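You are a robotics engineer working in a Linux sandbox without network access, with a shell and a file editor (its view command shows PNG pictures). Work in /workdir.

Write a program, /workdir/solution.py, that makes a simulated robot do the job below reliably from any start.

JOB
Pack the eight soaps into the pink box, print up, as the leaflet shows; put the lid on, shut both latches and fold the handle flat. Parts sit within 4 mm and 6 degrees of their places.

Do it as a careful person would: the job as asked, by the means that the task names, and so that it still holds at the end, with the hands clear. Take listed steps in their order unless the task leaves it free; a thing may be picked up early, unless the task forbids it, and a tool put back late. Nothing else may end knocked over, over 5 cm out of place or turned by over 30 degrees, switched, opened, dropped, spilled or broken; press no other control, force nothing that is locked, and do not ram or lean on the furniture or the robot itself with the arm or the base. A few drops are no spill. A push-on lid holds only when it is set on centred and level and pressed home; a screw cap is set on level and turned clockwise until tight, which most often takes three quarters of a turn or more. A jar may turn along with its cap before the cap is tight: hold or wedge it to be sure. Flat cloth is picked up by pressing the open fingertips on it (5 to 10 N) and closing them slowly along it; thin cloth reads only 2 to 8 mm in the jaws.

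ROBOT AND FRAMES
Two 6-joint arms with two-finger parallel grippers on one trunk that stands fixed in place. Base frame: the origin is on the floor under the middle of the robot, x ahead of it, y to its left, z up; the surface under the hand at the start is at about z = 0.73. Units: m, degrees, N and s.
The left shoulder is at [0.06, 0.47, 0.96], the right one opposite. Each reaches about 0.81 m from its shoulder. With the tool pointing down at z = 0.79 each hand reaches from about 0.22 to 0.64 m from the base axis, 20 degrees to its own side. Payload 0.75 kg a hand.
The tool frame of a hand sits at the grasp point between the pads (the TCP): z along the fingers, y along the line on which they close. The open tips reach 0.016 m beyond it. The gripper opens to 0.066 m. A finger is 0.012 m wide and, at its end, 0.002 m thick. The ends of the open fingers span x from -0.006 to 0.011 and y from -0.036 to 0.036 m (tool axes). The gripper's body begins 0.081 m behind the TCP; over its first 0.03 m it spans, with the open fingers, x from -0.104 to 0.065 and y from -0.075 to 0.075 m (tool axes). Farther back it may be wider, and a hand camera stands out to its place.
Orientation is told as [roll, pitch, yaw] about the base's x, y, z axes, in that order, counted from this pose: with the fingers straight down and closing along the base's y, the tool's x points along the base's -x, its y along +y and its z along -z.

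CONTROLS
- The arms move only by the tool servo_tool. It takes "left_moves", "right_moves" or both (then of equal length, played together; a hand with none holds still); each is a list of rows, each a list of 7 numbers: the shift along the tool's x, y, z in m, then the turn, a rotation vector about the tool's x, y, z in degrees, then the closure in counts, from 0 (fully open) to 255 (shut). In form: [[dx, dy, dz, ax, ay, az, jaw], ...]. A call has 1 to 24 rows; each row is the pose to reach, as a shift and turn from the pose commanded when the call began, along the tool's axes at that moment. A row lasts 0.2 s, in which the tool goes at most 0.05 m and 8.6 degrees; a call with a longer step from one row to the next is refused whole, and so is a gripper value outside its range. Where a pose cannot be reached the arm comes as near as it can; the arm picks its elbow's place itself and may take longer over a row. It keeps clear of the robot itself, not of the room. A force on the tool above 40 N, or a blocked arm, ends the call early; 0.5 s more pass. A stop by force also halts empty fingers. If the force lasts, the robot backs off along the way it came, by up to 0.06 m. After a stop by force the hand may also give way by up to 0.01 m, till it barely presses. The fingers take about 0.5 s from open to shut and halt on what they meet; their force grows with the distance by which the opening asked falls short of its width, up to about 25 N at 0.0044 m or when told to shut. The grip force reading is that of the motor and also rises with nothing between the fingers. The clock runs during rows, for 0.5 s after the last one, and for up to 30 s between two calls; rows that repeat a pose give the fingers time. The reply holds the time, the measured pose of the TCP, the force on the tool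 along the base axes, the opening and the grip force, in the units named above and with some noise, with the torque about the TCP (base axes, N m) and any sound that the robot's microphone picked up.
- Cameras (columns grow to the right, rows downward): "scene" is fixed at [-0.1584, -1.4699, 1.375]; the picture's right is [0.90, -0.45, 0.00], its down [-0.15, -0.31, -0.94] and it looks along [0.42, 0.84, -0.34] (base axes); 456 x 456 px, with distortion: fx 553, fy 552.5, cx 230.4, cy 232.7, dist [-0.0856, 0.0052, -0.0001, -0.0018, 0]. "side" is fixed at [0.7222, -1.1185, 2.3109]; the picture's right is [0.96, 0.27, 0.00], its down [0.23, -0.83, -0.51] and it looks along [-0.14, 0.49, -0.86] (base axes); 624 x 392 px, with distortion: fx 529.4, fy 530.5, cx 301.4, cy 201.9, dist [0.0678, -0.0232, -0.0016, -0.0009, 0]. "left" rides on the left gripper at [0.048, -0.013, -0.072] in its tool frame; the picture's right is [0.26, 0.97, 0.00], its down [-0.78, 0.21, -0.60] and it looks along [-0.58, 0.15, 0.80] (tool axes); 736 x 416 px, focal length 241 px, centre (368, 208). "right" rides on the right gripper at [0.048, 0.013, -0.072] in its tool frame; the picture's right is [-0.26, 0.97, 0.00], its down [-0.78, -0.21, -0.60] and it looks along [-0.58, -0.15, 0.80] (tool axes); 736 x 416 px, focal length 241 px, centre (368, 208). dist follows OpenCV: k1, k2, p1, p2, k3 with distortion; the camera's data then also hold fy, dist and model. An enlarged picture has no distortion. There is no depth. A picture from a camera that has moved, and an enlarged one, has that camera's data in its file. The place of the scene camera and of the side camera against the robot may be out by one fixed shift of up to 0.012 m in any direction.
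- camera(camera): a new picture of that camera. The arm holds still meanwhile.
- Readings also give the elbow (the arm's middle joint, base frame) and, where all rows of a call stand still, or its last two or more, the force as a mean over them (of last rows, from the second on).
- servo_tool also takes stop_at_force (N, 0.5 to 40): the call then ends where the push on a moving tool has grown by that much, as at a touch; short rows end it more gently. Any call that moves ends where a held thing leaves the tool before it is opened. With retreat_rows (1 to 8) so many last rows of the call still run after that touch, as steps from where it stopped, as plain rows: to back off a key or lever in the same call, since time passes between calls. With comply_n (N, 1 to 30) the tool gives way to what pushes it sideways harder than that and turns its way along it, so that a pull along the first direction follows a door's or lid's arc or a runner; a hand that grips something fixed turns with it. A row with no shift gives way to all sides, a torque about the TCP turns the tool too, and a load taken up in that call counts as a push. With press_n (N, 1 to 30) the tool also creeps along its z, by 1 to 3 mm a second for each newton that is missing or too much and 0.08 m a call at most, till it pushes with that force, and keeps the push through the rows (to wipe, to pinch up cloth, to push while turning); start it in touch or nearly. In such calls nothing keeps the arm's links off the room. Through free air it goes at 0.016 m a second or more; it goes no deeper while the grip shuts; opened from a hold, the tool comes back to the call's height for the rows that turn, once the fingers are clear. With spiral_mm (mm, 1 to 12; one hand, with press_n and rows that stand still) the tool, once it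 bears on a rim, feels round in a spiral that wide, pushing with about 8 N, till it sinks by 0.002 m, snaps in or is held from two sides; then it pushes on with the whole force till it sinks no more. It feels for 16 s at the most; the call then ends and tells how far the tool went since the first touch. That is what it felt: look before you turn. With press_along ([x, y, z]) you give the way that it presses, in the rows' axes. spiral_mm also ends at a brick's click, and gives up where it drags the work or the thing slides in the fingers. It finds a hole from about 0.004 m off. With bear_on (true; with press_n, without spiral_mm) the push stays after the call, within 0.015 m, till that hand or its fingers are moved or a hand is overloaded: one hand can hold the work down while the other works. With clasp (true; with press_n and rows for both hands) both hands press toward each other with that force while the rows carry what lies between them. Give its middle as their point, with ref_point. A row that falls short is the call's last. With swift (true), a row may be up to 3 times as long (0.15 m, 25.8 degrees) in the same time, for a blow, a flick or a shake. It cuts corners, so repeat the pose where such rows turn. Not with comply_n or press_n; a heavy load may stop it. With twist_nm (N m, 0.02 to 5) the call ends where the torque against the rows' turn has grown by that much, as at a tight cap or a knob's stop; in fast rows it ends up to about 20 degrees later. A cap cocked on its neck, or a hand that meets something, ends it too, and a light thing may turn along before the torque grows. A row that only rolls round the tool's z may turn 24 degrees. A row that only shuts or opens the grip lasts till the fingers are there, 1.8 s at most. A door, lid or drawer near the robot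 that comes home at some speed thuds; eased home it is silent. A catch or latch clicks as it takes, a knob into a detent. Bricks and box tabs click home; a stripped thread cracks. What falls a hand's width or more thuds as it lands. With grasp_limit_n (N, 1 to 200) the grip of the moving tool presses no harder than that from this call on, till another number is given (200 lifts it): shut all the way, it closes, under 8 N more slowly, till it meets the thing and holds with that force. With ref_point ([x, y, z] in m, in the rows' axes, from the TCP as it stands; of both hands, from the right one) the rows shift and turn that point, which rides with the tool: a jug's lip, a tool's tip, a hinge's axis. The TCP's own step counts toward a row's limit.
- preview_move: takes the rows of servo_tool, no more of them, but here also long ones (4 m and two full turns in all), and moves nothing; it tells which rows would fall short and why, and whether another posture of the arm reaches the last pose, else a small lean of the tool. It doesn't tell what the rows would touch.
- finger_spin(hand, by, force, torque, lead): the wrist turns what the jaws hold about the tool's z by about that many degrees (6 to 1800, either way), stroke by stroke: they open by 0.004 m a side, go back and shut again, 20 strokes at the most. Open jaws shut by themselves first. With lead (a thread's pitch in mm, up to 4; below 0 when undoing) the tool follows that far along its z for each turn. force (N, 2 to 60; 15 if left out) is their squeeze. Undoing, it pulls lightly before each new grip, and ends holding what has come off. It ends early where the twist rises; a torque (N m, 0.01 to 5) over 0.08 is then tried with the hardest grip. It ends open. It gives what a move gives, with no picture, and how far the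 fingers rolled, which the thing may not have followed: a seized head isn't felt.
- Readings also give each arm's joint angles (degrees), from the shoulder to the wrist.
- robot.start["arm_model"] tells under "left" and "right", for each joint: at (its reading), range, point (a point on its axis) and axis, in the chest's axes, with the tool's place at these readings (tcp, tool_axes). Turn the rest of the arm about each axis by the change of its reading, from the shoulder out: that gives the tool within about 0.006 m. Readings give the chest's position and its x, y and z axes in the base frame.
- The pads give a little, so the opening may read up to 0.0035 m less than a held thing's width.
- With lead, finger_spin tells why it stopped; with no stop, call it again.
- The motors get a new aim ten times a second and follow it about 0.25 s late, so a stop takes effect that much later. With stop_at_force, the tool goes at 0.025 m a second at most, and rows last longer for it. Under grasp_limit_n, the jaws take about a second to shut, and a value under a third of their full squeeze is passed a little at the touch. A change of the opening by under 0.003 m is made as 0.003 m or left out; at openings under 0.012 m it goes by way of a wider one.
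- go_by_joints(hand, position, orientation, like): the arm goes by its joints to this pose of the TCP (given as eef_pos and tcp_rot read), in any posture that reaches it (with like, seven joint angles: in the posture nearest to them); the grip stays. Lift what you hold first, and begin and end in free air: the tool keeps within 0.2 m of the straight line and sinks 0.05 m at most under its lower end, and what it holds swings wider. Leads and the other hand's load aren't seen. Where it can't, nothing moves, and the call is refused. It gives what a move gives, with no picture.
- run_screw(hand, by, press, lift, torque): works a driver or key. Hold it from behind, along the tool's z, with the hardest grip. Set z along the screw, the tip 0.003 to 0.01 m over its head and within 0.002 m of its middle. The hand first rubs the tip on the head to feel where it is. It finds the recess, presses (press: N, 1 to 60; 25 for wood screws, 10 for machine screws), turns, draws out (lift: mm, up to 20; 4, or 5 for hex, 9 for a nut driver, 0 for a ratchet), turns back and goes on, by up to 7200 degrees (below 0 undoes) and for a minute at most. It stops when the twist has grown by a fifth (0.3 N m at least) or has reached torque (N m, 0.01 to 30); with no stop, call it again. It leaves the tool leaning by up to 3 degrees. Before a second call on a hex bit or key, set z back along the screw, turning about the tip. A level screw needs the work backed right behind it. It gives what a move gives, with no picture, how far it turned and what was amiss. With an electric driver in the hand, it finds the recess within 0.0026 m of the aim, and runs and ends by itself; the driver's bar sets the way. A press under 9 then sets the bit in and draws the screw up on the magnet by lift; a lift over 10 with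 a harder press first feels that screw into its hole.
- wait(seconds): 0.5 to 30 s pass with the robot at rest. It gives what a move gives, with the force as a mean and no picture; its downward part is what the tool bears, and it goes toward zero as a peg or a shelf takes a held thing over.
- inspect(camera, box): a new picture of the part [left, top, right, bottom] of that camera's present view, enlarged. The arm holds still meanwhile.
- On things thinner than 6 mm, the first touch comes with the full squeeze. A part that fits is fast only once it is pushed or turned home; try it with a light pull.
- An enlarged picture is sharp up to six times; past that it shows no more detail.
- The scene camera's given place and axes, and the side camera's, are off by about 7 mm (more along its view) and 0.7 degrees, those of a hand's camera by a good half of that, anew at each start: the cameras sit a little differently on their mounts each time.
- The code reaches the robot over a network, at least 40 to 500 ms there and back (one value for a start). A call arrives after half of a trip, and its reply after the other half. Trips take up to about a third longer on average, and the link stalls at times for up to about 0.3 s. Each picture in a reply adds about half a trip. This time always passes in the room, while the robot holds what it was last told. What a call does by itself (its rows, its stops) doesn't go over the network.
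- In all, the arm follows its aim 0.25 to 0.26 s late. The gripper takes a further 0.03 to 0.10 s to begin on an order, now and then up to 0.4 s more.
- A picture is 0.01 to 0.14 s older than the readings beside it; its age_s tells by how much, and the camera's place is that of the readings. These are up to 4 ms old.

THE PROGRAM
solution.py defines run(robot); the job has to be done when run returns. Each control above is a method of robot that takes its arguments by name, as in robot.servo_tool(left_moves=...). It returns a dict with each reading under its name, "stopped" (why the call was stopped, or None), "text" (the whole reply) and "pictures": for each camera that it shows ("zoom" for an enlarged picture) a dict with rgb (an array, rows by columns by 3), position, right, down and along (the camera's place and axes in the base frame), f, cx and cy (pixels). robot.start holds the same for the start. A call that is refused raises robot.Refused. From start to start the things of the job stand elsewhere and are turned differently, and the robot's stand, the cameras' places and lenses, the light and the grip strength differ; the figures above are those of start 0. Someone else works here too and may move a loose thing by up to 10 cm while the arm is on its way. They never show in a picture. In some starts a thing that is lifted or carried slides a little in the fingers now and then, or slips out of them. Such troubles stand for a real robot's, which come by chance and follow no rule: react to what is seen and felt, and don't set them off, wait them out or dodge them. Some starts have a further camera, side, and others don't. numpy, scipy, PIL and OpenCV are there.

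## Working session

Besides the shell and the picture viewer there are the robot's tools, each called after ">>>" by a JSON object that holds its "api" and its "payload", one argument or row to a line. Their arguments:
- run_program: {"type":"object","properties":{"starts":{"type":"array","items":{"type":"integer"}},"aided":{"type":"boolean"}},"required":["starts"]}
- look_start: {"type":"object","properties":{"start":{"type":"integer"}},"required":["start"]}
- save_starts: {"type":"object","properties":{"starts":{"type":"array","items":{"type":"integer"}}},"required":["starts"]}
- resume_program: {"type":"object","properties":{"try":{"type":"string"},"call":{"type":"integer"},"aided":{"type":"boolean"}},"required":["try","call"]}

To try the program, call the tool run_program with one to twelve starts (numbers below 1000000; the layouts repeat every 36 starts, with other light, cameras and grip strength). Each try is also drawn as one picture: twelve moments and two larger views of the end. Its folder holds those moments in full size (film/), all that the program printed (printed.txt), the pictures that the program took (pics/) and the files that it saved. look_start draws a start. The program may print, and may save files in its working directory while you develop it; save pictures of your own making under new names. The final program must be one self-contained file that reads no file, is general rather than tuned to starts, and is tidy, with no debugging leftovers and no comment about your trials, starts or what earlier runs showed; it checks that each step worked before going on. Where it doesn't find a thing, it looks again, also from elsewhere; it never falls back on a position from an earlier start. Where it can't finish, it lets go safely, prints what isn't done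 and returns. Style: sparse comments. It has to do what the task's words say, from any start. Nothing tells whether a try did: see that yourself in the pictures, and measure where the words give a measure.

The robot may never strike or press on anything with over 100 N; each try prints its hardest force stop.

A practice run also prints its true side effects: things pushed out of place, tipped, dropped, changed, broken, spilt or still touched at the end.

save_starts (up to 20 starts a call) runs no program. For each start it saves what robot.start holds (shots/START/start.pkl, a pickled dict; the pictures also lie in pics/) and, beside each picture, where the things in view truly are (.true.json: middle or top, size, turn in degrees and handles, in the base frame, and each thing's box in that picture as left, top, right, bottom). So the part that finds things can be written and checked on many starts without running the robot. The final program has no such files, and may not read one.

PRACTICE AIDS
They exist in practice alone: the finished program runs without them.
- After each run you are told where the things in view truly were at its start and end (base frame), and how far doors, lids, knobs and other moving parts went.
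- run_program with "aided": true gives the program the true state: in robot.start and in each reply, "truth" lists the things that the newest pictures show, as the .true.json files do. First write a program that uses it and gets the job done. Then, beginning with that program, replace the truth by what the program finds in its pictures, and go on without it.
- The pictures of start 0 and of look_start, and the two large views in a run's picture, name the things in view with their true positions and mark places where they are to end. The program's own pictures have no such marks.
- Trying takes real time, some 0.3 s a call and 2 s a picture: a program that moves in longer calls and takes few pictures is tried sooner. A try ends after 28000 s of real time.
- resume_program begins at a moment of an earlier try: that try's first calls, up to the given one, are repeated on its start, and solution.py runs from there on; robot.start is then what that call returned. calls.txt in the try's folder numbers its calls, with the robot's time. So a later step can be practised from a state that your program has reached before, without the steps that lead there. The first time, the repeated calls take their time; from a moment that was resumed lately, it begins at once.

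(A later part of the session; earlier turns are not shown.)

```bash
cd /workdir && cat dev/src/f_plan.py dev/src/g_look.py
```

```text
# ---------------------------------------------------------------- making room and bringing things into reach

HOVER = shift(0, 0, 0.045)
WORK_Y = (-0.86, 0.4)
EFFORT = {'red': 3, 'green': 3, 'cream': 3, 'lid': 4, 'box': 7, 'leaflet': np.inf}


class Hold:
    """A way to take hold of a thing: to carry it, to drag it by its top, or to slide it by its rim."""

    def __init__(self, how, hand, grip, cost, opening=OPEN):
        self.how, self.hand, self.grip, self.cost, self.opening = how, hand, grip, cost, opening
        self.points = gripper_points(opening)


class Move:
    def __init__(self, thing, hold, goal, cost, blockers, volume):
        self.thing, self.hold, self.goal, self.cost = thing, hold, goal, cost
        self.blockers, self.volume = blockers, volume


def either_way(how, hands, grips, opening=OPEN):
    return [Hold(how, hand, turn('z', flip) @ grip, cost, opening)
            for hand in hands for grip, cost in grips for flip in (0, 180)]


SOAP_HOLDS = either_way('carry', HANDS, [(grip_pose(tilt, offset, 0.017), 1 + tilt / 60 - 20 * offset)
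                                         for tilt, offset in ((0, 0), (15, 0), (30, 0), (40, -0.012))])
LID_HOLDS = either_way('carry', ['right'], [(shift(z=0.055) @ grip_pose(tilt, 0, 0.016), 1 + tilt / 30)
                                            for tilt in (0, 12, 25)], 0.04)
BOX_HOLDS = either_way('slide', ['right'], [(shift(x, y, BOX_HEIGHT) @ grip_pose(tilt, 0, 0.014), 1 + tilt / 40 + 5 * abs(x))
                                            for x in (-0.06, 0, 0.06) for y in (-0.09, 0.09) for tilt in (0, 20)], 0.045)


def drag_holds(T):
    holds = []
    for hand, tilt, aside in itertools.product(HANDS, (15, 30, 44), (0, -25, 25)):
        away = T[:3, 3] - SHOULDER[hand]
        yaw = np.arctan2(away[1], away[0]) / DEG - yaw_of(T) + aside
        holds.append(Hold('drag', hand, turn('z', yaw) @ grip_pose(tilt, -0.006, 0),
                          2.5 + tilt / 60 + abs(aside) / 100, 0.02))
    return holds


class Planner:
    def __init__(self, estimate, layout, front):
        self.estimate, self.layout, self.front = estimate, layout, front

    def holds(self, thing):
        if thing.kind in SOAP:
            return SOAP_HOLDS + drag_holds(self.layout[thing])
        return LID_HOLDS if thing.kind == 'lid' else BOX_HOLDS

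    def reach_cost(self, hand, tools):
        """For each row of tool poses: nothing if well within reach, endless if not all are reached."""
        cost = np.full(len(tools), np.inf)
        near = (joints(hand, tools)[..., 2] > -6).all(1) & (tools[..., 0, 3] > 0.22).all(1)
        if near.any():
            q = self.estimate.joints(hand, tools[near], 0.2)
            margin = np.minimum(joint_margin(q) - 2, q[..., 2] - 15).min(1)
            smooth = (np.ptp(q[..., 3:], axis=1) < 170).all(1) | (tools.shape[1] < 3)
            cost[near] = np.where((margin > 0) & smooth, 0.5 * ramp(-margin, -15, 0), np.inf)
        return cost

    def holding(self, hold, ways, others):
        """Cost and things in the way of the gripper, for each row of the thing's poses."""
        tools = ways @ hold.grip
        if hold.how == 'carry':
            tools = np.concatenate([tools, HOVER @ tools], 1)
        cost, blocked = self.reach_cost(hold.hand, tools), np.zeros((len(ways), len(others)), bool)
        fine = np.isfinite(cost)
        if fine.any():
            points = apply(tools[fine, :ways.shape[1]], hold.points).reshape(fine.sum(), -1, 3)
            room = gaps(others, points)
            blocked[fine] = room < [0.003 if thing.kind in SOAP else 0.007 for thing in others]
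            cost[fine] += 0.5 * ramp(-room.min(1), -0.015, 0)
        return cost, blocked

    def gripping(self, places, holds, others, fixed=()):
        """Cost of, things in the way of, and choice of the best of these holds at each place."""
        costs, blocks = zip(*(self.holding(hold, places[:, None], others) for hold in holds))
        costs = np.array(costs) + np.array([[hold.cost] for hold in holds])
        best = (costs + self.effort(np.array(blocks), others, fixed)).argmin(0)
        each = np.arange(len(places))
        return costs[best, each], np.array(blocks)[best, each], best

    @staticmethod
    def effort(blocked, others, fixed):
        return np.where(blocked, [np.inf if thing in fixed else EFFORT[thing.kind] for thing in others], 0).sum(-1)

    def places(self, thing, xs, ys, yaws):
        places = flat(*grid(xs, ys, yaws).T, thing.table_z)
        a, b = PRISMS[thing.kind][0][:2]
        feet = apply(places, grid([-a, a], [-b, b], [0]) * 0.75)
        return places[(feet[..., 0].min(1) > self.front) & (feet[..., 1].min(1) > WORK_Y[0])
                      & (feet[..., 1].max(1) < WORK_Y[1])]

    def moves(self, thing, holds, goals, cost=0.0, blocked=False, fixed=()):
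        """The best moves to any of these goals, one for each set of things in the way."""
        here, others, body = self.layout[thing], without(self.layout, thing), BODY[thing.kind]
        if not len(goals):
            return []
        room = gaps(others, apply(goals, body))
        cost = cost + 0.6 * ramp(-room.min(1), -0.03, -0.01) + norm(goals[:, :2, 3] - here[:2, 3])
        blocked = blocked | (room < 0.01)
        usable = np.isfinite(cost + self.effort(blocked, others, fixed))
        goals, cost, blocked, found, swept = goals[usable], cost[usable], blocked[usable], {}, None
        for hold in holds if len(goals) else []:
            start_cost, start_blocked = self.holding(hold, here[None, None], others)
            if not np.isfinite(start_cost + self.effort(start_blocked, others, fixed))[0]:
                continue
            if hold.how == 'carry':
                ways, in_way = goals[:, None], blocked | start_blocked
            else:
                if swept is None:
                    swept = np.stack([between(here, goal, np.linspace(0, 1, 9)) for goal in goals])
                    room = np.min([gaps(others, apply(swept[:, i], body)) for i in range(1, 9)], 0)
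                    brushed = room < np.minimum(0.008, gaps(others, apply(here, body)) - 0.001)
                ways, in_way = swept[:, ::2], blocked | brushed
            way_cost, way_blocked = self.holding(hold, ways, others)
            in_way = in_way | way_blocked
            total = cost + hold.cost + start_cost + way_cost + self.effort(in_way, others, fixed)
            if hold.how == 'drag':
                total += np.where(np.abs(wrap(yaw_of(goals) - yaw_of(here))) < 1, 0, np.inf)
            for i in np.argsort(total)[:60]:
                blockers = tuple(itertools.compress(others, in_way[i]))
                if total[i] < (found[blockers].cost if blockers in found else np.inf):
                    way = np.stack([here, goals[i]]) if hold.how == 'carry' else swept[i]
                    volume = np.concatenate([apply(way @ hold.grip, hold.points), apply(way, body)], 1)
                    found[blockers] = Move(thing, hold, goals[i], total[i], blockers, volume.reshape(-1, 3))
        return sorted(found.values(), key=lambda move: move.cost)

    def nearby(self, thing):
        x, y, yaw = *self.layout[thing][:2, 3], yaw_of(self.layout[thing])
        steps = np.array([-0.2, -0.16, -0.125, -0.095, -0.07, -0.045, -0.02, 0, 0.02, 0.045, 0.07, 0.1, 0.14, 0.2])
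        if thing.kind in SOAP:
            return self.places(thing, x + steps[:-3], y + steps, [yaw])
        return self.places(thing, x + steps[1:-2:2], y + steps[1::2], yaw + np.array([0, -25, 25, -60, 60]))

    def clearing(self, thing, pending=()):
        """Moves that take a thing out of the way of the pending moves, to where it can be taken again."""
        goals, others = self.nearby(thing), without(self.layout, thing)
        if thing.kind in SOAP:
            spread_out = self.places(thing, np.arange(0.27, 0.6, 0.04), np.arange(-0.75, 0.4, 0.04), [0, 90])
            goals = np.concatenate([goals, spread_out])
        for move in pending:
            volume = move.volume[move.volume[:, 2] < thing.table_z + PRISMS[thing.kind][-1][-1] + 0.03]
            volume = np.unique(np.round(volume / 0.008), axis=0) * 0.008
            if len(goals) and len(volume):
                goals = goals[gaps({thing: np.eye(4)}, apply(inv(goals), volume))[:, 0] > 0.018]
        if not len(goals):
            return []
        later = {**others, **{move.thing: move.goal for move in pending if move.thing.kind == 'box'}}
        fixed = [move.thing for move in pending if move.thing.kind != 'box' or len(pending) > 1]
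        if thing.kind == 'box':
            return self.moves(thing, BOX_HOLDS, goals, fixed=fixed)
        cost, blocked, _ = self.gripping(goals, SOAP_HOLDS if thing.kind in SOAP else LID_HOLDS, later, fixed)
        cost += self.effort(blocked, later, fixed + [other for other in later if other.kind == 'box'])
        return self.moves(thing, self.holds(thing), goals, cost - 1, fixed=fixed)

    def first_step(self, moves, pending=()):
        """The best of these moves if its way is free, else a move that helps to free it."""
        for move in moves[:4 if not pending else 2]:
            if not move.blockers:
                return move
            for blocker in move.blockers if len(pending) < 3 else ():
                step = self.first_step(self.clearing(blocker, (*pending, move)), (*pending, move))
                if step:
                    return step
        return None

    def taking(self, thing, holds, fixed):
        """The move, without a goal, of picking a thing up where it lies."""
        here, others = self.layout[thing], without(self.layout, thing)
        cost, blocked, choice = self.gripping(here[None], holds, others, fixed)
        cost, hold = (cost + self.effort(blocked, others, fixed))[0] - 1, holds[choice[0]]
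        blockers = tuple(itertools.compress(others, blocked[0]))
        return [Move(thing, hold, None, cost, blockers, apply(here @ hold.grip, hold.points))] if cost < np.inf else []

    def toward_pick(self, soaps, holds, fixed):
        """The next move toward picking up one of these soaps with one of these holds."""
        moves = [move for soap in soaps for move in self.taking(soap, holds, fixed)]
        if all(move.blockers for move in moves):
            for soap in soaps:
                others = without(self.layout, soap)
                goals = np.concatenate([self.nearby(soap), self.places(
                    soap, np.arange(0.27, 0.47, 0.02), np.arange(-0.12, 0.13, 0.02), np.arange(0, 360, 30))])
                cost, blocked, _ = self.gripping(goals, holds, others, fixed)
                moves += self.moves(soap, self.holds(soap), goals, cost - 1, blocked, fixed)
                if not self.taking(soap, SOAP_HOLDS, list(others)):
                    for move in self.clearing(soap):
                        move.cost += 1.5
                        moves += [move] if move.hold.how == 'drag' and not set(move.blockers) & set(fixed) else []
        return self.first_step(sorted(moves, key=lambda move: move.cost))

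    def stranded(self, soap, box, place):
        """Whether the box, standing at this place, would keep both arms from a soap."""
        tall = {thing: T for thing, T in self.layout.items() if thing is soap or thing.kind == 'leaflet'}
        alone = Planner(self.estimate, {**tall, box: place}, self.front)
        return not (alone.taking(soap, SOAP_HOLDS, [box])
                    or any(not move.blockers for move in alone.clearing(soap)))

    def toward_box_place(self, box, goals, cost):
        """The next move toward having the box at the best of these places."""
        moves = self.moves(box, BOX_HOLDS, goals, cost)[:4]
        for move in moves:
            stranded = tuple(thing for thing in self.layout if thing.kind in SOAP and thing not in move.blockers
                             and self.stranded(thing, box, move.goal))
            move.blockers, move.cost = stranded + move.blockers, move.cost + 5 * len(stranded)
        return self.first_step(sorted(moves, key=lambda move: move.cost))


# ---------------------------------------------------------------- looking

EDGES = {'box': box_edges, 'lid': lid_edges}
FACE = {kind: grid(np.linspace(-0.42, 0.42, 6) * size[0], np.linspace(-0.4, 0.4, 3) * size[1], [0])
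        for kind, size in SOAP.items()}
FACE['box'], FACE['lid'] = outline_points(RIM_OUT, BOX_HEIGHT, 5, 3, 1)[0], outline_points(LID_OUT, 0.013, 5, 3, 1)[0]
LEAST_PART = {'box': 0.2, 'lid': 0.4, 'red': 0.4, 'green': 0.4, 'cream': 0.4}
CLEAR_RAY = (0, -0.47, 1)
PARKED = {'left': flat(0.3, 0.42, -10, 1.04) @ DOWN, 'right': flat(0.3, -0.55, 0, 1.04) @ DOWN}
SQUARE = {'left': [-15, -35], 'right': [15, 35]}
LOOKOUTS = (('left', 0.27, 0.22), ('left', 0.42, 0.2), ('left', 0.58, 0.2), ('right', 0.3, -0.15), ('right', 0.47, -0.1),
            ('right', 0.64, -0.2), ('right', 0.6, -0.6), ('right', 0.45, -0.65), ('right', 0.3, -0.62))


class Scene:
    """The things on the table and the means to keep track of them."""

    def __init__(self, robot):
        self.robot, self.estimate = robot, Estimate()
        self.arms = {hand: Arm(robot, hand, self.estimate) for hand in HANDS}
        self.box, self.lid, self.leaflet = map(self.estimate.new_thing, ('box', 'lid', 'leaflet'))
        self.soaps = [self.estimate.new_thing(kind) for kind in ['red'] * 4 + ['green', 'cream'] * 2]
        self.things, self.pose = [self.box, self.lid, *self.soaps], self.estimate.pose
        self.front, self.busy, self.surveyed = 1.0, None, False

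    def loose(self):
        held = [arm.held for arm in self.arms.values()]
        return [thing for thing in self.things if thing not in held and not thing.packed]

    def layout(self, *leave_out):
        layout = {thing: self.pose(thing) for thing in self.loose() if thing.found}
        if self.lid.packed:
            layout[self.lid] = self.pose(self.lid)
        layout[self.leaflet] = (self.pose(self.leaflet) if self.leaflet.found else flat(0.6, 0.16, 0)) @ LEANING
        return without(layout, *leave_out)

    def take(self, hand):
        """The arm to work with, once the other is out of its way."""
        if self.busy != hand:
            other = self.arms['left' if hand == 'right' else 'right']
            other.travel(PARKED[other.hand], self.layout())
        self.busy = hand
        return self.arms[hand]

    def viewpoint(self, arm, point, distance, yaws=None, tilts=(-10, 3, 15, 28, 40), ray=CLEAR_RAY):
        away = point - SHOULDER[arm.hand]
        yaws = np.arctan2(away[1], away[0]) / DEG + np.array([0, 25, -25]) if yaws is None else yaws
        for more, tilt, yaw in itertools.product((0, 0.05, 0.1, 0.16), tilts, yaws):
            T = turn('z', yaw) @ turn('y', -tilt) @ DOWN
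            T[:3, 3] = point - apply(T @ arm.mount, [unit(np.array(ray)) * (distance + more)])[0]
            q, points = arm.joints_for(T), apply(T, arm.points())
            if min(joint_margin(q), q[2] - 15) > 2 and T[0, 3] > 0.22 and gaps(self.layout(), points).min() > 0.02:
                return T
        raise Setback(f'the {arm.hand} arm has no place to look from')

    def look_at(self, arm, point, distance, *choices):
        arm.travel(self.viewpoint(arm, np.asarray(point), distance, *choices), self.layout())
        return self.observe(arm)

    def calibrate(self, arm):
        """Finds the camera's seat from the fingers in its picture, and its white balance from the table."""
        fits, nominal = [], camera_mount(arm.hand)
        for opening in (0.042, OPEN, 0.05, 0.034, OPEN):
            arm.fingers(opening)
            view = arm.picture()
            sighting = see_fingers(view, nominal, arm.gap)
            if sighting and sighting.match > 0.7:
                fits.append(to_twist(inv(sighting.T @ nominal)))
            agreeing = [fit for fit in fits if norm((fit - fits[-1])[:3]) < 0.001]
            if len(agreeing) > 1 and opening == OPEN:
                arm.mount = nominal @ from_twist(np.mean(agreeing, 0))
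                view.hide_fingers(arm.mount, arm.gap)
                colours, seen = view.rectify(view.rgb, inv(arm.tool @ arm.mount) @ flat(0.52, -0.22, 0), (125, 45), 0.01)
                colours = colours[seen > 0] + 1
                grey = np.median(colours / colours.mean(1, keepdims=True), 0)
                arm.balance = arm.balance / grey
                return
        raise Setback(f'the {arm.hand} camera does not show its fingers clearly')

    def camera(self, view):
        return self.estimate.tool(view.hand, view.q, view.load) @ view.mount

    def visible(self, view, thing):
        """The part of a thing's upper face that this picture should show well."""
        camera, points = self.camera(view), apply(self.pose(thing), FACE[thing.kind])
        local, rays = apply(inv(camera), points), camera[:3, 3] - points
        shown = ((sample(view.free, view.project(local)) > 0.99) & (local[:, 2] > 0.02)
                 & (unit(rays)[:, 2] > (0.55 if thing.kind in SOAP else 0.42)) & (norm(rays) < (0.5 if thing.kind in SOAP else 0.65)))
        if thing.packed and thing is not self.lid:
            above = [other for other in self.soaps if other.packed and other.z > thing.z + 0.02
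                     and norm((self.pose(other) - self.pose(thing))[:2, 3]) < 0.045]
            line = points[:, None] + rays[:, None] * np.linspace(0, 1, 25)[:, None]
            shown &= (wall_gap(apply(inv(self.pose(self.box)), line)) > 0) & (not above)
        return shown.mean()

    def box_moved(self, before):
        """Moves what is packed along with the box, whose two ends look alike."""
        if (inv(before) @ self.pose(self.box))[0, 0] < 0:
            self.estimate.x[self.box.slots[2]] += 180
        for thing in self.things:
            if thing.packed:
                self.estimate.put(thing, self.pose(self.box) @ inv(before) @ self.pose(thing), doubt=(0.005, 0.005, 2))

    def accept(self, view, thing, sighting, z=None):
        """Takes in a sighting of a thing that lies level, where it was or somewhere new."""
        estimate, before = self.estimate, self.pose(thing)
        if not (thing.known and estimate.update(thing, view, sighting)):
            saved = estimate.x.copy(), estimate.P.copy(), thing.z
            estimate.put(thing, self.camera(view) @ sighting.T, z)
            if not estimate.update(thing, view, sighting):
                estimate.x, estimate.P, thing.z = saved
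                return False
            if thing is self.box:
                self.box_moved(before)
        if thing is self.lid and thing.packed:
            estimate.put(self.box, self.pose(thing))
        thing.found = thing.known = True
        view.sightings[thing] = sighting
        return True

    def refresh(self, view, thing):
        T = inv(self.camera(view)) @ self.pose(thing)
        if thing.kind in SOAP:
            sighting = see_soap(view, thing.kind, T) or see_soap(view, thing.kind, T, 0.026, np.arange(-24, 25, 6))
        else:
            sighting = see_outline(view, T, EDGES[thing.kind], (6, 4, 3, 3)) or see_outline(view, T, EDGES[thing.kind])
        return bool(sighting) and self.accept(view, thing, sighting)

    def scan(self, view, kind):
        """Searches a picture for things of this kind that aren't where they were thought to be."""
        things = [thing for thing in self.loose() if thing.kind == kind]
        z = things[0].table_z
        half, top = {'box': (RIM_OUT[:2], 0.14), 'lid': (LID_OUT[:2], 0.013)}.get(kind) or (SOAP[kind][:2] / 2, 0)
        blobs = find_blobs(view, self.camera(view), kind, half, z + top, 6 if kind in SOAP else 2, 0.012 if kind in SOAP else 0.03)
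        before = self.camera(view)
        for x, y, yaw in sorted(blobs, key=lambda blob: norm(blob[:2] - before[:2, 3]) * (kind in SOAP)):
            T = inv(before) @ flat(x, y, yaw, z)
            if kind in SOAP:
                sighting = see_soap(view, kind, T, 0.014, np.add.outer([0, 180], [-12, -6, 0, 6, 12]).ravel())
            else:
                sighting = see_outline(view, T, EDGES[kind], (24, 16, 12, 8, 6, 4, 3, 3))
            if not sighting or sighting.seen < 0.5 or norm(sighting.T[:3, 3]) > 0.65:
                continue
            place = (self.camera(view) @ sighting.T)[:2, 3]
            away = {thing: norm(self.pose(thing)[:2, 3] - place) for thing in things}
            options = ([thing for thing in things if thing.known and away[thing] < 0.045]
                       or [thing for thing in things if not thing.known])
            if options and min(options, key=away.get) not in view.sightings:
                self.accept(view, min(options, key=away.get), sighting, z)

    def observe(self, arm):
        """Takes a picture and brings all that it shows up to date."""
        view = arm.picture()
        view.hide_fingers(arm.mount, arm.gap)
        view.sightings, view.grasp = {}, None
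        if arm.held:
            kind, T = arm.held.kind, inv(arm.mount) @ arm.grasp
            if kind in SOAP:
                sighting = see_soap(view, kind, T, 0.01) or see_soap(view, kind, T @ shift(z=-0.008), 0.03)
            else:
                sighting = see_outline(view, T, lid_edges, (16, 12, 8, 6, 4, 3, 3))
            if sighting:
                arm.grasp = view.grasp = arm.mount @ sighting.T
            view.hide(apply(inv(arm.mount) @ arm.grasp, BODY[kind]), 5)
        self.check(view, [self.lid] if self.lid.packed else [self.box], arm.held)
        if not self.lid.packed:
            self.check(view, [soap for soap in self.soaps if soap.packed and self.box.known], arm.held)
            if self.box.known:
                view.hide(apply(inv(self.camera(view)) @ self.pose(self.box), BODY['box']), 2)
            self.check(view, [thing for thing in self.loose() if thing is not self.box], arm.held)
        return view

    def check(self, view, things, held):
        for thing in things:
            if thing.known and thing is not held:
                self.estimate.loosen(thing, (0.0001, 0.0001, 0.03))
                part = self.visible(view, thing)
                if part > LEAST_PART[thing.kind] and not self.refresh(view, thing) and not thing.packed:
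                    thing.known = part < (0.6 if thing is self.box else 0.9)
        for kind in dict.fromkeys(thing.kind for thing in things if not thing.known and thing in self.loose()):
            self.scan(view, kind)

    def find_leaflet(self, view):
        """The foot of the leaflet is where a wide bright sheet begins behind the bare table."""
        best, cell = (0.2, None), 0.005
        for yaw in np.arange(-12, 13, 2):
            T = flat(0.68, 0.16, yaw)
            bright, seen = view.rectify(colour_map(view, 'leaflet'), inv(self.camera(view)) @ T, (151, 81), cell)
            kernel = np.pad(np.ones((84, 5), np.float32), ((0, 0), (5, 0)), constant_values=-1)
            kernel = np.pad(kernel, ((6, 6), (0, 0)))
            kernel[:6, 5:] = kernel[-6:, 5:] = -1
            score = cv2.filter2D((bright - 0.5) * seen, -1, kernel / 420, borderType=cv2.BORDER_CONSTANT)
            _, top, _, (column, row) = cv2.minMaxLoc(score)
            best = max(best, (top, T @ shift((column - 40.5) * cell, (row - 75) * cell)), key=lambda item: item[0])
        if best[1] is not None and best[0] > 0.4:
            self.estimate.put(self.leaflet, best[1])
            self.leaflet.found = True

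    def search(self, things):
        """Looks for these things where they last were, then from all round."""
        for thing in things:
            if thing.found and not thing.known:
                place = self.pose(thing)[:3, 3]
                hand = 'left' if place[1] > 0.02 and thing.kind in SOAP else 'right'
                self.look_at(self.take(hand), place, 0.34 if thing.kind in SOAP else 0.42)
        for again, (hand, x, y) in itertools.product((False, True), LOOKOUTS):
            if all(thing.known for thing in things):
                return
            self.look_at(self.take(hand), (x + 0.06 * again, y, TABLE + 0.03), 0.36, None if again else SQUARE[hand])
        missing = [thing.name for thing in things if not thing.known]
        if missing:
            raise Setback('not found: ' + ', '.join(missing))

    def survey(self):
        """Finds everything; seeing things from several postures also tells the arms' errors."""
        for hand, point in (('right', (0.46, -0.27, 0.8)), ('left', (0.42, 0.14, 0.78))):
            arm = self.take(hand)
            arm.travel(self.viewpoint(arm, np.array(point), 0.38), self.layout())
            self.calibrate(arm)
            self.observe(arm)
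            if hand == 'right':
                self.search([self.box])
                arm = self.take(hand)
                for yaw in (-25, 60):
                    self.look_at(arm, self.pose(self.box)[:3, 3] + [0, 0, BOX_HEIGHT], 0.25, [yaw, 20])
                self.look_at(arm, (0.48, -0.6, TABLE), 0.4)
        self.look_at(arm, (0.27, 0.22, TABLE + 0.03), 0.36, SQUARE['left'])
        self.look_at(arm, (0.38, 0.0, TABLE + 0.03), 0.36, [-50])
        for point, yaws in (((0.58, 0.18), [-15, 0]), ((0.66, 0.1), [-25])):
            if not self.leaflet.found:
                self.find_leaflet(self.look_at(arm, (*point, TABLE + 0.03), 0.36, yaws))
        self.search(self.loose())
        self.front = min(apply(self.pose(thing), prism_points(*PRISMS[thing.kind][0]))[:, 0].min() for thing in self.loose())
        self.surveyed = True
```

```bash
cd /workdir && cat dev/src/h_handle.py dev/src/i_pack.py
```

```text
# ---------------------------------------------------------------- moving things about

def up(height):
    return shift(z=height)


def grip_width(thing):
    return SOAP[thing.kind][1] if thing.kind in SOAP else 0.0065


class Handling(Scene):
    def approach(self, thing, hold, height=0.045):
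        """Hovers over a thing until a fresh picture finds it right under the hand."""
        arm = self.take(hold.hand)
        arm.opening = hold.opening
        for _ in range(3):
            planned = self.pose(thing)
            arm.travel(up(height) @ planned @ hold.grip, self.layout())
            if abs(arm.gap - hold.opening) > 0.004:
                arm.fingers(hold.opening)
            view = self.observe(arm)
            if thing not in view.sightings and not (thing.known and self.refresh(view, thing)):
                thing.known = False
                raise Setback(f'the {thing.name} is not where it was')
            change = to_twist(inv(planned) @ self.pose(thing))
            if norm(change[:2]) > 0.02 or abs(change[5]) > 12 * DEG:
                raise Setback(f'the {thing.name} lies elsewhere')
            if norm(change[:2]) < 0.008:
                break
        T = self.pose(thing) @ hold.grip
        if gaps(self.layout(thing), apply(T, hold.points)).min() < 0:
            raise Setback(f'something is in the way at the {thing.name}')
        return arm, T

    def lower(self, arm, T, point=TIP, slack=0.002):
        """Goes down to T; False if something holds the tool up."""
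        arm.line(T, step=0.012)
        for _ in range(3):
            high = arm.miss(T, point)[2]
            if high < slack or high > 0.007:
                break
            arm.line(up(-0.001) @ T)
        return arm.miss(T, point)[2] < slack + 0.002

    def grasp(self, arm, thing, T, lift):
        """Goes down round a thing, shuts the fingers on it and lifts it."""
        top = apply(self.pose(thing), BODY[thing.kind])[:, 2].max()
        above = up(top + 0.007 - apply(T, gripper_points(arm.opening))[:, 2].min()) @ T
        arm.line(above, learn=True)
        arm.settle(above)
        if not self.lower(arm, T):
            raise Setback(f'a finger landed on the {thing.name}')
        opening = arm.opening
        arm.fingers(0)
        if not -0.005 < arm.gap - grip_width(thing) < 0.003:
            arm.fingers(opening)
            raise Setback(f'the fingers missed the {thing.name}')
        arm.held, arm.grasp, thing.packed = thing, inv(arm.tool) @ self.pose(thing), False
        arm.line(up(lift) @ arm.tool, step=0.012)
        self.check_held(arm)

    def pick(self, thing, hold):
        arm, T = self.approach(thing, hold)
        self.grasp(arm, thing, T, 0.04)
        return arm

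    def check_held(self, arm):
        """Looks at what the hand holds, and at what else is in view."""
        for _ in range(2):
            view = self.observe(arm)
            if view.grasp is not None:
                return view
        raise Setback(f'the {arm.held.name} is not seen in the fingers')

    def release(self, arm, height=0.045):
        thing, T = arm.held, arm.tool @ arm.grasp
        arm.fingers(OPEN if thing.kind in SOAP else 0.04)
        arm.held = None
        self.estimate.put(thing, T, doubt=(0.004, 0.004, 3))
        arm.line(up(height) @ arm.tool, step=0.015)

    def set_down(self, arm, goal):
        arm.travel(up(0.035) @ goal @ inv(arm.grasp), self.layout())
        self.observe(arm)
        self.lower(arm, up(-0.0005) @ goal @ inv(arm.grasp), arm.grasp)
        arm.held.z = arm.held.table_z
        self.release(arm)

    def put_aside(self, arm):
        """Sets what the hand holds down on the nearest free place."""
        thing, layout, here = arm.held, self.layout(), arm.tool @ arm.grasp
        planner = Planner(self.estimate, layout, self.front)
        goals = planner.places(thing, np.arange(0.27, 0.62, 0.03), np.arange(-0.75, 0.35, 0.03),
                               yaw_of(here) + np.arange(-90, 91, 45))
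        cost, blocked = planner.holding(Hold('carry', arm.hand, inv(arm.grasp), 0), goals[:, None], layout)
        room = gaps(layout, apply(goals, BODY[thing.kind])).min(1)
        cost += norm(goals[:, :2, 3] - here[:2, 3]) + 2 * ramp(-room, -0.04, -0.01) + 10 * (blocked.any(1) | (room < 0.01))
        if cost.min() > 10:
            raise Setback(f'no free place for the {thing.name}')
        self.set_down(arm, goals[cost.argmin()])

    def carry(self, move):
        self.set_down(self.pick(move.thing, move.hold), move.goal)

    def slide(self, move):
        """Pinches the box's rim and slides the box along the table."""
        hold = move.hold
        arm, T = self.approach(self.box, hold)
        arm.line(up(0.02) @ T, learn=True)
        arm.settle(up(0.02) @ T, across=0.0015)
        self.lower(arm, T)
        arm.fingers(0)
        before = self.pose(self.box)
        grip = inv(before) @ arm.tool
        try:
            if not 0.006 < arm.gap < 0.02:
                raise Setback('the fingers missed the rim')
            arm.line(*between(before, move.goal, np.linspace(0.25, 1, 4)) @ grip, step=0.015)
        finally:
            self.estimate.put(self.box, arm.tool @ inv(grip), doubt=(0.01, 0.01, 5))
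            self.box_moved(before)
            arm.fingers(hold.opening)
        arm.line(HOVER @ arm.tool)
        self.look_in_box(arm)

    def drag(self, move):
        """Presses the fingertips on a thing and draws it along the table."""
        thing, hold = move.thing, move.hold
        arm, T = self.approach(thing, hold, 0.035)
        arm.line(up(-0.02) @ T, step=0.01)
        arm.line(up(-0.02) @ move.goal @ hold.grip, step=0.01)
        self.estimate.put(thing, arm.tool @ inv(hold.grip), doubt=(0.02, 0.02, 15))
        arm.line(HOVER @ move.goal @ hold.grip)
        self.observe(arm)

    def make(self, move):
        print('move', move.thing.kind, move.hold.how, move.hold.hand, self.pose(move.thing)[:2, 3].round(3), move.goal[:2, 3].round(3), yaw_of(move.goal).round())  # DEBUG
        {'carry': self.carry, 'slide': self.slide, 'drag': self.drag}[move.hold.how](move)

    def planner(self):
        self.search([thing for thing in self.loose() if not thing.known])
        return Planner(self.estimate, self.layout(), self.front)

    def fetch(self, kind, holds):
        """Gets a thing of this kind into the right hand, making room and handing it over as needed."""
        for _ in range(10):
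            planner = self.planner()
            move = planner.toward_pick([thing for thing in self.loose() if thing.kind == kind], holds, [self.box])
            if not move:
                break
            if move.goal is None:
                return self.pick(move.thing, move.hold)
            self.make(move)
        raise Setback(f'no {NAMES[kind]} comes within reach')

    def look_in_box(self, arm, distance=0.22):
        box = self.pose(self.box)
        yaw = wrap(yaw_of(box) - 90, 180) + 15
        return self.look_at(arm, box[:3, 3] + [0, 0, BOX_HEIGHT], distance, [yaw], (-10, 0, 10, 20), (-0.08, -0.27, 1))

    def back_off(self, arm):
        """Draws the hand straight up from between things."""
        points = apply(arm.tool, arm.points())
        near = gaps({self.box: self.pose(self.box)}, points)[0] < 0.01
        rise = TABLE + (BOX_HEIGHT + 0.025 if near else 0.07) - points[:, 2].min()
        if rise > 0.005:
            arm.go([arm.raised(arm.q, part * rise) for part in (0.33, 0.67, 1)], learn=False)

    def recover(self):
        """Frees both hands after a setback."""
        for arm in self.arms.values():
            thing = arm.held
            if thing:
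                arm.fingers(0)
                if arm.gap < max(grip_width(thing) - 0.008, 0.0015):
                    self.estimate.put(thing, arm.tool @ arm.grasp, thing.table_z)
                    arm.held, thing.known = None, False
            self.back_off(arm)
            if arm.held:
                self.observe(arm)
                self.put_aside(arm)


# ---------------------------------------------------------------- packing

SLOT_PITCH = 0.071
SLOTS = [('red', -1), ('red', 1), ('green', 0)] * 2 + [('cream', -1), ('cream', 1)]


def slot_pose(index):
    """Where a soap belongs, in the box's frame."""
    column = SLOTS[index][1]
    top = BOX_FLOOR + sum(SOAP[kind][2] for kind, other in SLOTS[:index + 1] if other == column)
    return shift(column * SLOT_PITCH, 0, top) @ turn('z', 90)


def slot_grip(index):
    """In the first layer the hand leans, so that its cameras clear the rim and the walls."""
    return grip_pose(15, 0.016, 0.013) if index < 2 else grip_pose(9, 0.007, 0.013) if index == 2 else grip_pose(0, 0, 0.015)


def rocked(kind, roll, pitch):
    """A soap tipped about its middle and raised to stand on its lowest edge."""
    middle = up(-SOAP[kind][2] / 2)
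    T = turn('y', pitch) @ turn('x', roll)
    half = SOAP[kind] / 2 - 0.003
    return up(np.abs(T[..., 2, :3]) @ half - half[2]) @ middle @ T @ inv(middle)


def handy(box):
    """Whether the right arm can fill a box that stands so, and the arms can reach its latches."""
    x, y, askew = box[..., 0, 3], box[..., 1, 3], wrap(yaw_of(box) - 90, 180)
    left_end = np.stack([x - 0.33 * np.sin(askew * DEG), y + 0.33 * np.cos(askew * DEG)], -1)
    return ((0.36 < x) & (x < 0.535) & (-0.355 < y) & (y < -0.2) & (np.abs(askew) < 17)
            & (norm(left_end - SHOULDER['left'][:2]) < 0.6))


class Packing(Handling):
    def __init__(self, robot):
        super().__init__(robot)
        self.filled, self.tries = {}, [0] * len(SLOTS)

    def station_box(self):
        """Brings the box to where both arms can work on it, its long side toward the robot."""
        for _ in range(14):
            planner = self.planner()
            soaps = [soap for soap in self.loose() if soap.kind in SOAP]
            if handy(self.pose(self.box)) and (self.filled or not any(
                    planner.stranded(soap, self.box, self.pose(self.box)) for soap in soaps)):
                return
            goals = planner.places(self.box, np.arange(0.38, 0.53, 0.02), np.arange(-0.34, -0.21, 0.02),
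                                   [80, 90, 100, -80, -90, -100])
            goals = goals[handy(shift(0.015, -0.012) @ goals)]
            cost = 12 * norm(goals[:, :2, 3] - [0.44, -0.27]) + np.abs(wrap(yaw_of(goals) - 93, 180)) / 20
            move = planner.toward_box_place(self.box, goals, cost)
            if not move:
                break
            self.make(move)
        raise Setback('no room for the box')

    def placing_pose(self, arm, index):
        """The tool's pose that sets the held soap in its slot, as level as the walls allow."""
        kind, box = arm.held.kind, self.pose(self.box)
        slot = max((slot_pose(index) @ turn('z', flip) for flip in (0, 180)),
                   key=lambda T: -(box @ T @ inv(arm.grasp))[0, 0])
        angles = grid(np.arange(-18.0, 19), np.arange(-6.0, 7, 2))
        tools = slot @ rocked(kind, *angles.T) @ inv(arm.grasp)
        room = wall_gap(apply(tools, gripper_points(OPEN)))
        best = (np.abs(angles) @ [1, 3] + 4000 * np.maximum(0.0045 - room, 0)).argmin()
        print('placing', index, angles[best], room[best].round(4))  # DEBUG
        if room[best] < 0.0005:
            raise Setback(f'the {arm.held.name} sits badly in the fingers')
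        return box @ tools[best]

    def set_in(self, arm, index):
        """Lowers the held soap into its slot and lets go."""
        soap, top = arm.held, TABLE + slot_pose(index)[2, 3]
        middle = up(-SOAP[soap.kind][2] / 2)
        T = self.placing_pose(arm, index)
        rise = min((arm.tool @ arm.grasp)[2, 3], TABLE + BOX_HEIGHT + 0.025 + SOAP[soap.kind][2]) - top
        arm.line(up(rise) @ T, up(0.011) @ T, learn=True)
        for _ in range(3):
            grasp = arm.grasp
            arm.settle(up(0.003) @ T, grasp @ middle, 0.0007, 0.002)
            self.check_held(arm)
            if (np.abs(to_twist(inv(grasp) @ arm.grasp)) > spread(0.0008, 1.5)).any():
                T = self.placing_pose(arm, index)
            miss = arm.miss(T, arm.grasp @ middle)
            print('settled', (miss * 1000).round(1), arm.force)  # DEBUG
            if norm(miss[:2]) < 0.0016 and miss[2] < 0.006:
                break
        if miss[2] > 0.008:
            raise Setback(f'the {soap.name} does not go down')
        soap.z, soap.packed, self.filled[index] = top, True, soap
        self.tries[index] += 1
        held = arm.tool @ arm.grasp
        self.release(arm, TABLE + BOX_HEIGHT + 0.04 - top)
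        self.estimate.put(soap, flat(*(held @ middle)[:2, 3], yaw_of(held)), doubt=(0.004, 0.004, 3))

    def misfit(self, index):
        """How far a packed soap lies from its slot, as a part of what the job allows."""
        off = inv(self.pose(self.box) @ slot_pose(index)) @ self.pose(self.filled[index])
        return max(norm(off[:2, 3]) / 0.004, abs(wrap(yaw_of(off), 180)) / 6)

    def regrip(self, soap):
        """Takes hold of a soap in the box again."""
        arm, box, here = self.take('right'), self.pose(self.box), self.pose(soap)
        here = here @ turn('z', 180 * (here[0, 0] < 0))
        choices = grid(np.arange(-20, 21, 2), np.arange(0, 25, 3), np.arange(-0.01, 0.031, 0.005))
        roll, tilt, offset = choices.T
        tools = (here @ shift(offset, 0, -0.009 - 0.033 * np.abs(np.sin(roll * DEG)))
                 @ turn('x', roll) @ turn('y', -tilt) @ DOWN @ inv(TIP))
        points = apply(tools, gripper_points(OPEN))
        room = wall_gap(apply(inv(box), points))
        others = {other: self.pose(other) for other in self.soaps if other.packed and other is not soap}
        if others:
            room = np.minimum(room, gaps(others, points).min(1) + 0.002)
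        best = (np.abs(choices) @ [1, 0.3, 200] + 4000 * np.maximum(0.004 - room, 0)).argmin()
        print('regrip', choices[best], room[best])  # DEBUG
        if room[best] < 0:
            raise Setback(f'the fingers have no room at the {soap.name}')
        arm.opening = OPEN
        arm.travel(up(TABLE + BOX_HEIGHT + 0.04 - soap.z) @ tools[best], self.layout())
        self.grasp(arm, soap, tools[best], 0.012)
        return arm

    def pack_next(self):
        """Sets the next soap in, or one that is out of place again, and looks at the result."""
        index = self.unfinished_slots()[0]
        if index in self.filled:
            arm = self.regrip(self.filled[index])
            del self.filled[index]
        else:
            self.station_box()
            arm = self.fetch(SLOTS[index][0], either_way('carry', ['right'], [(slot_grip(index), 1)]))
            expected = self.pose(self.box)
            view = self.look_in_box(arm, 0.19)
            if self.box not in view.sightings or norm((self.pose(self.box) - expected)[:2, 3]) > 0.015:
                self.box.known = False
                raise Setback('the box is not where it was')
        self.set_in(arm, index)
        view = self.look_in_box(arm)
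        soap = self.filled[index]
        off = inv(slot_pose(index)) @ inv(self.pose(self.box)) @ self.pose(soap)  # DEBUG
        print('PACKED', index, soap in view.sightings, self.box in view.sightings, (off[:2, 3] * 1000).round(1), wrap(yaw_of(off), 180).round(1), 'true', true_off(self, index))  # DEBUG

    def unfinished_slots(self):
        def uncovered(index):
            return not any(other > index and SLOTS[other][1] == SLOTS[index][1] for other in self.filled)

        askew = [index for index in self.filled if uncovered(index) and self.tries[index] < 5
                 and self.misfit(index) > 0.55 + 0.07 * self.tries[index]]
        return askew + [index for index in range(len(SLOTS)) if index not in self.filled]
```

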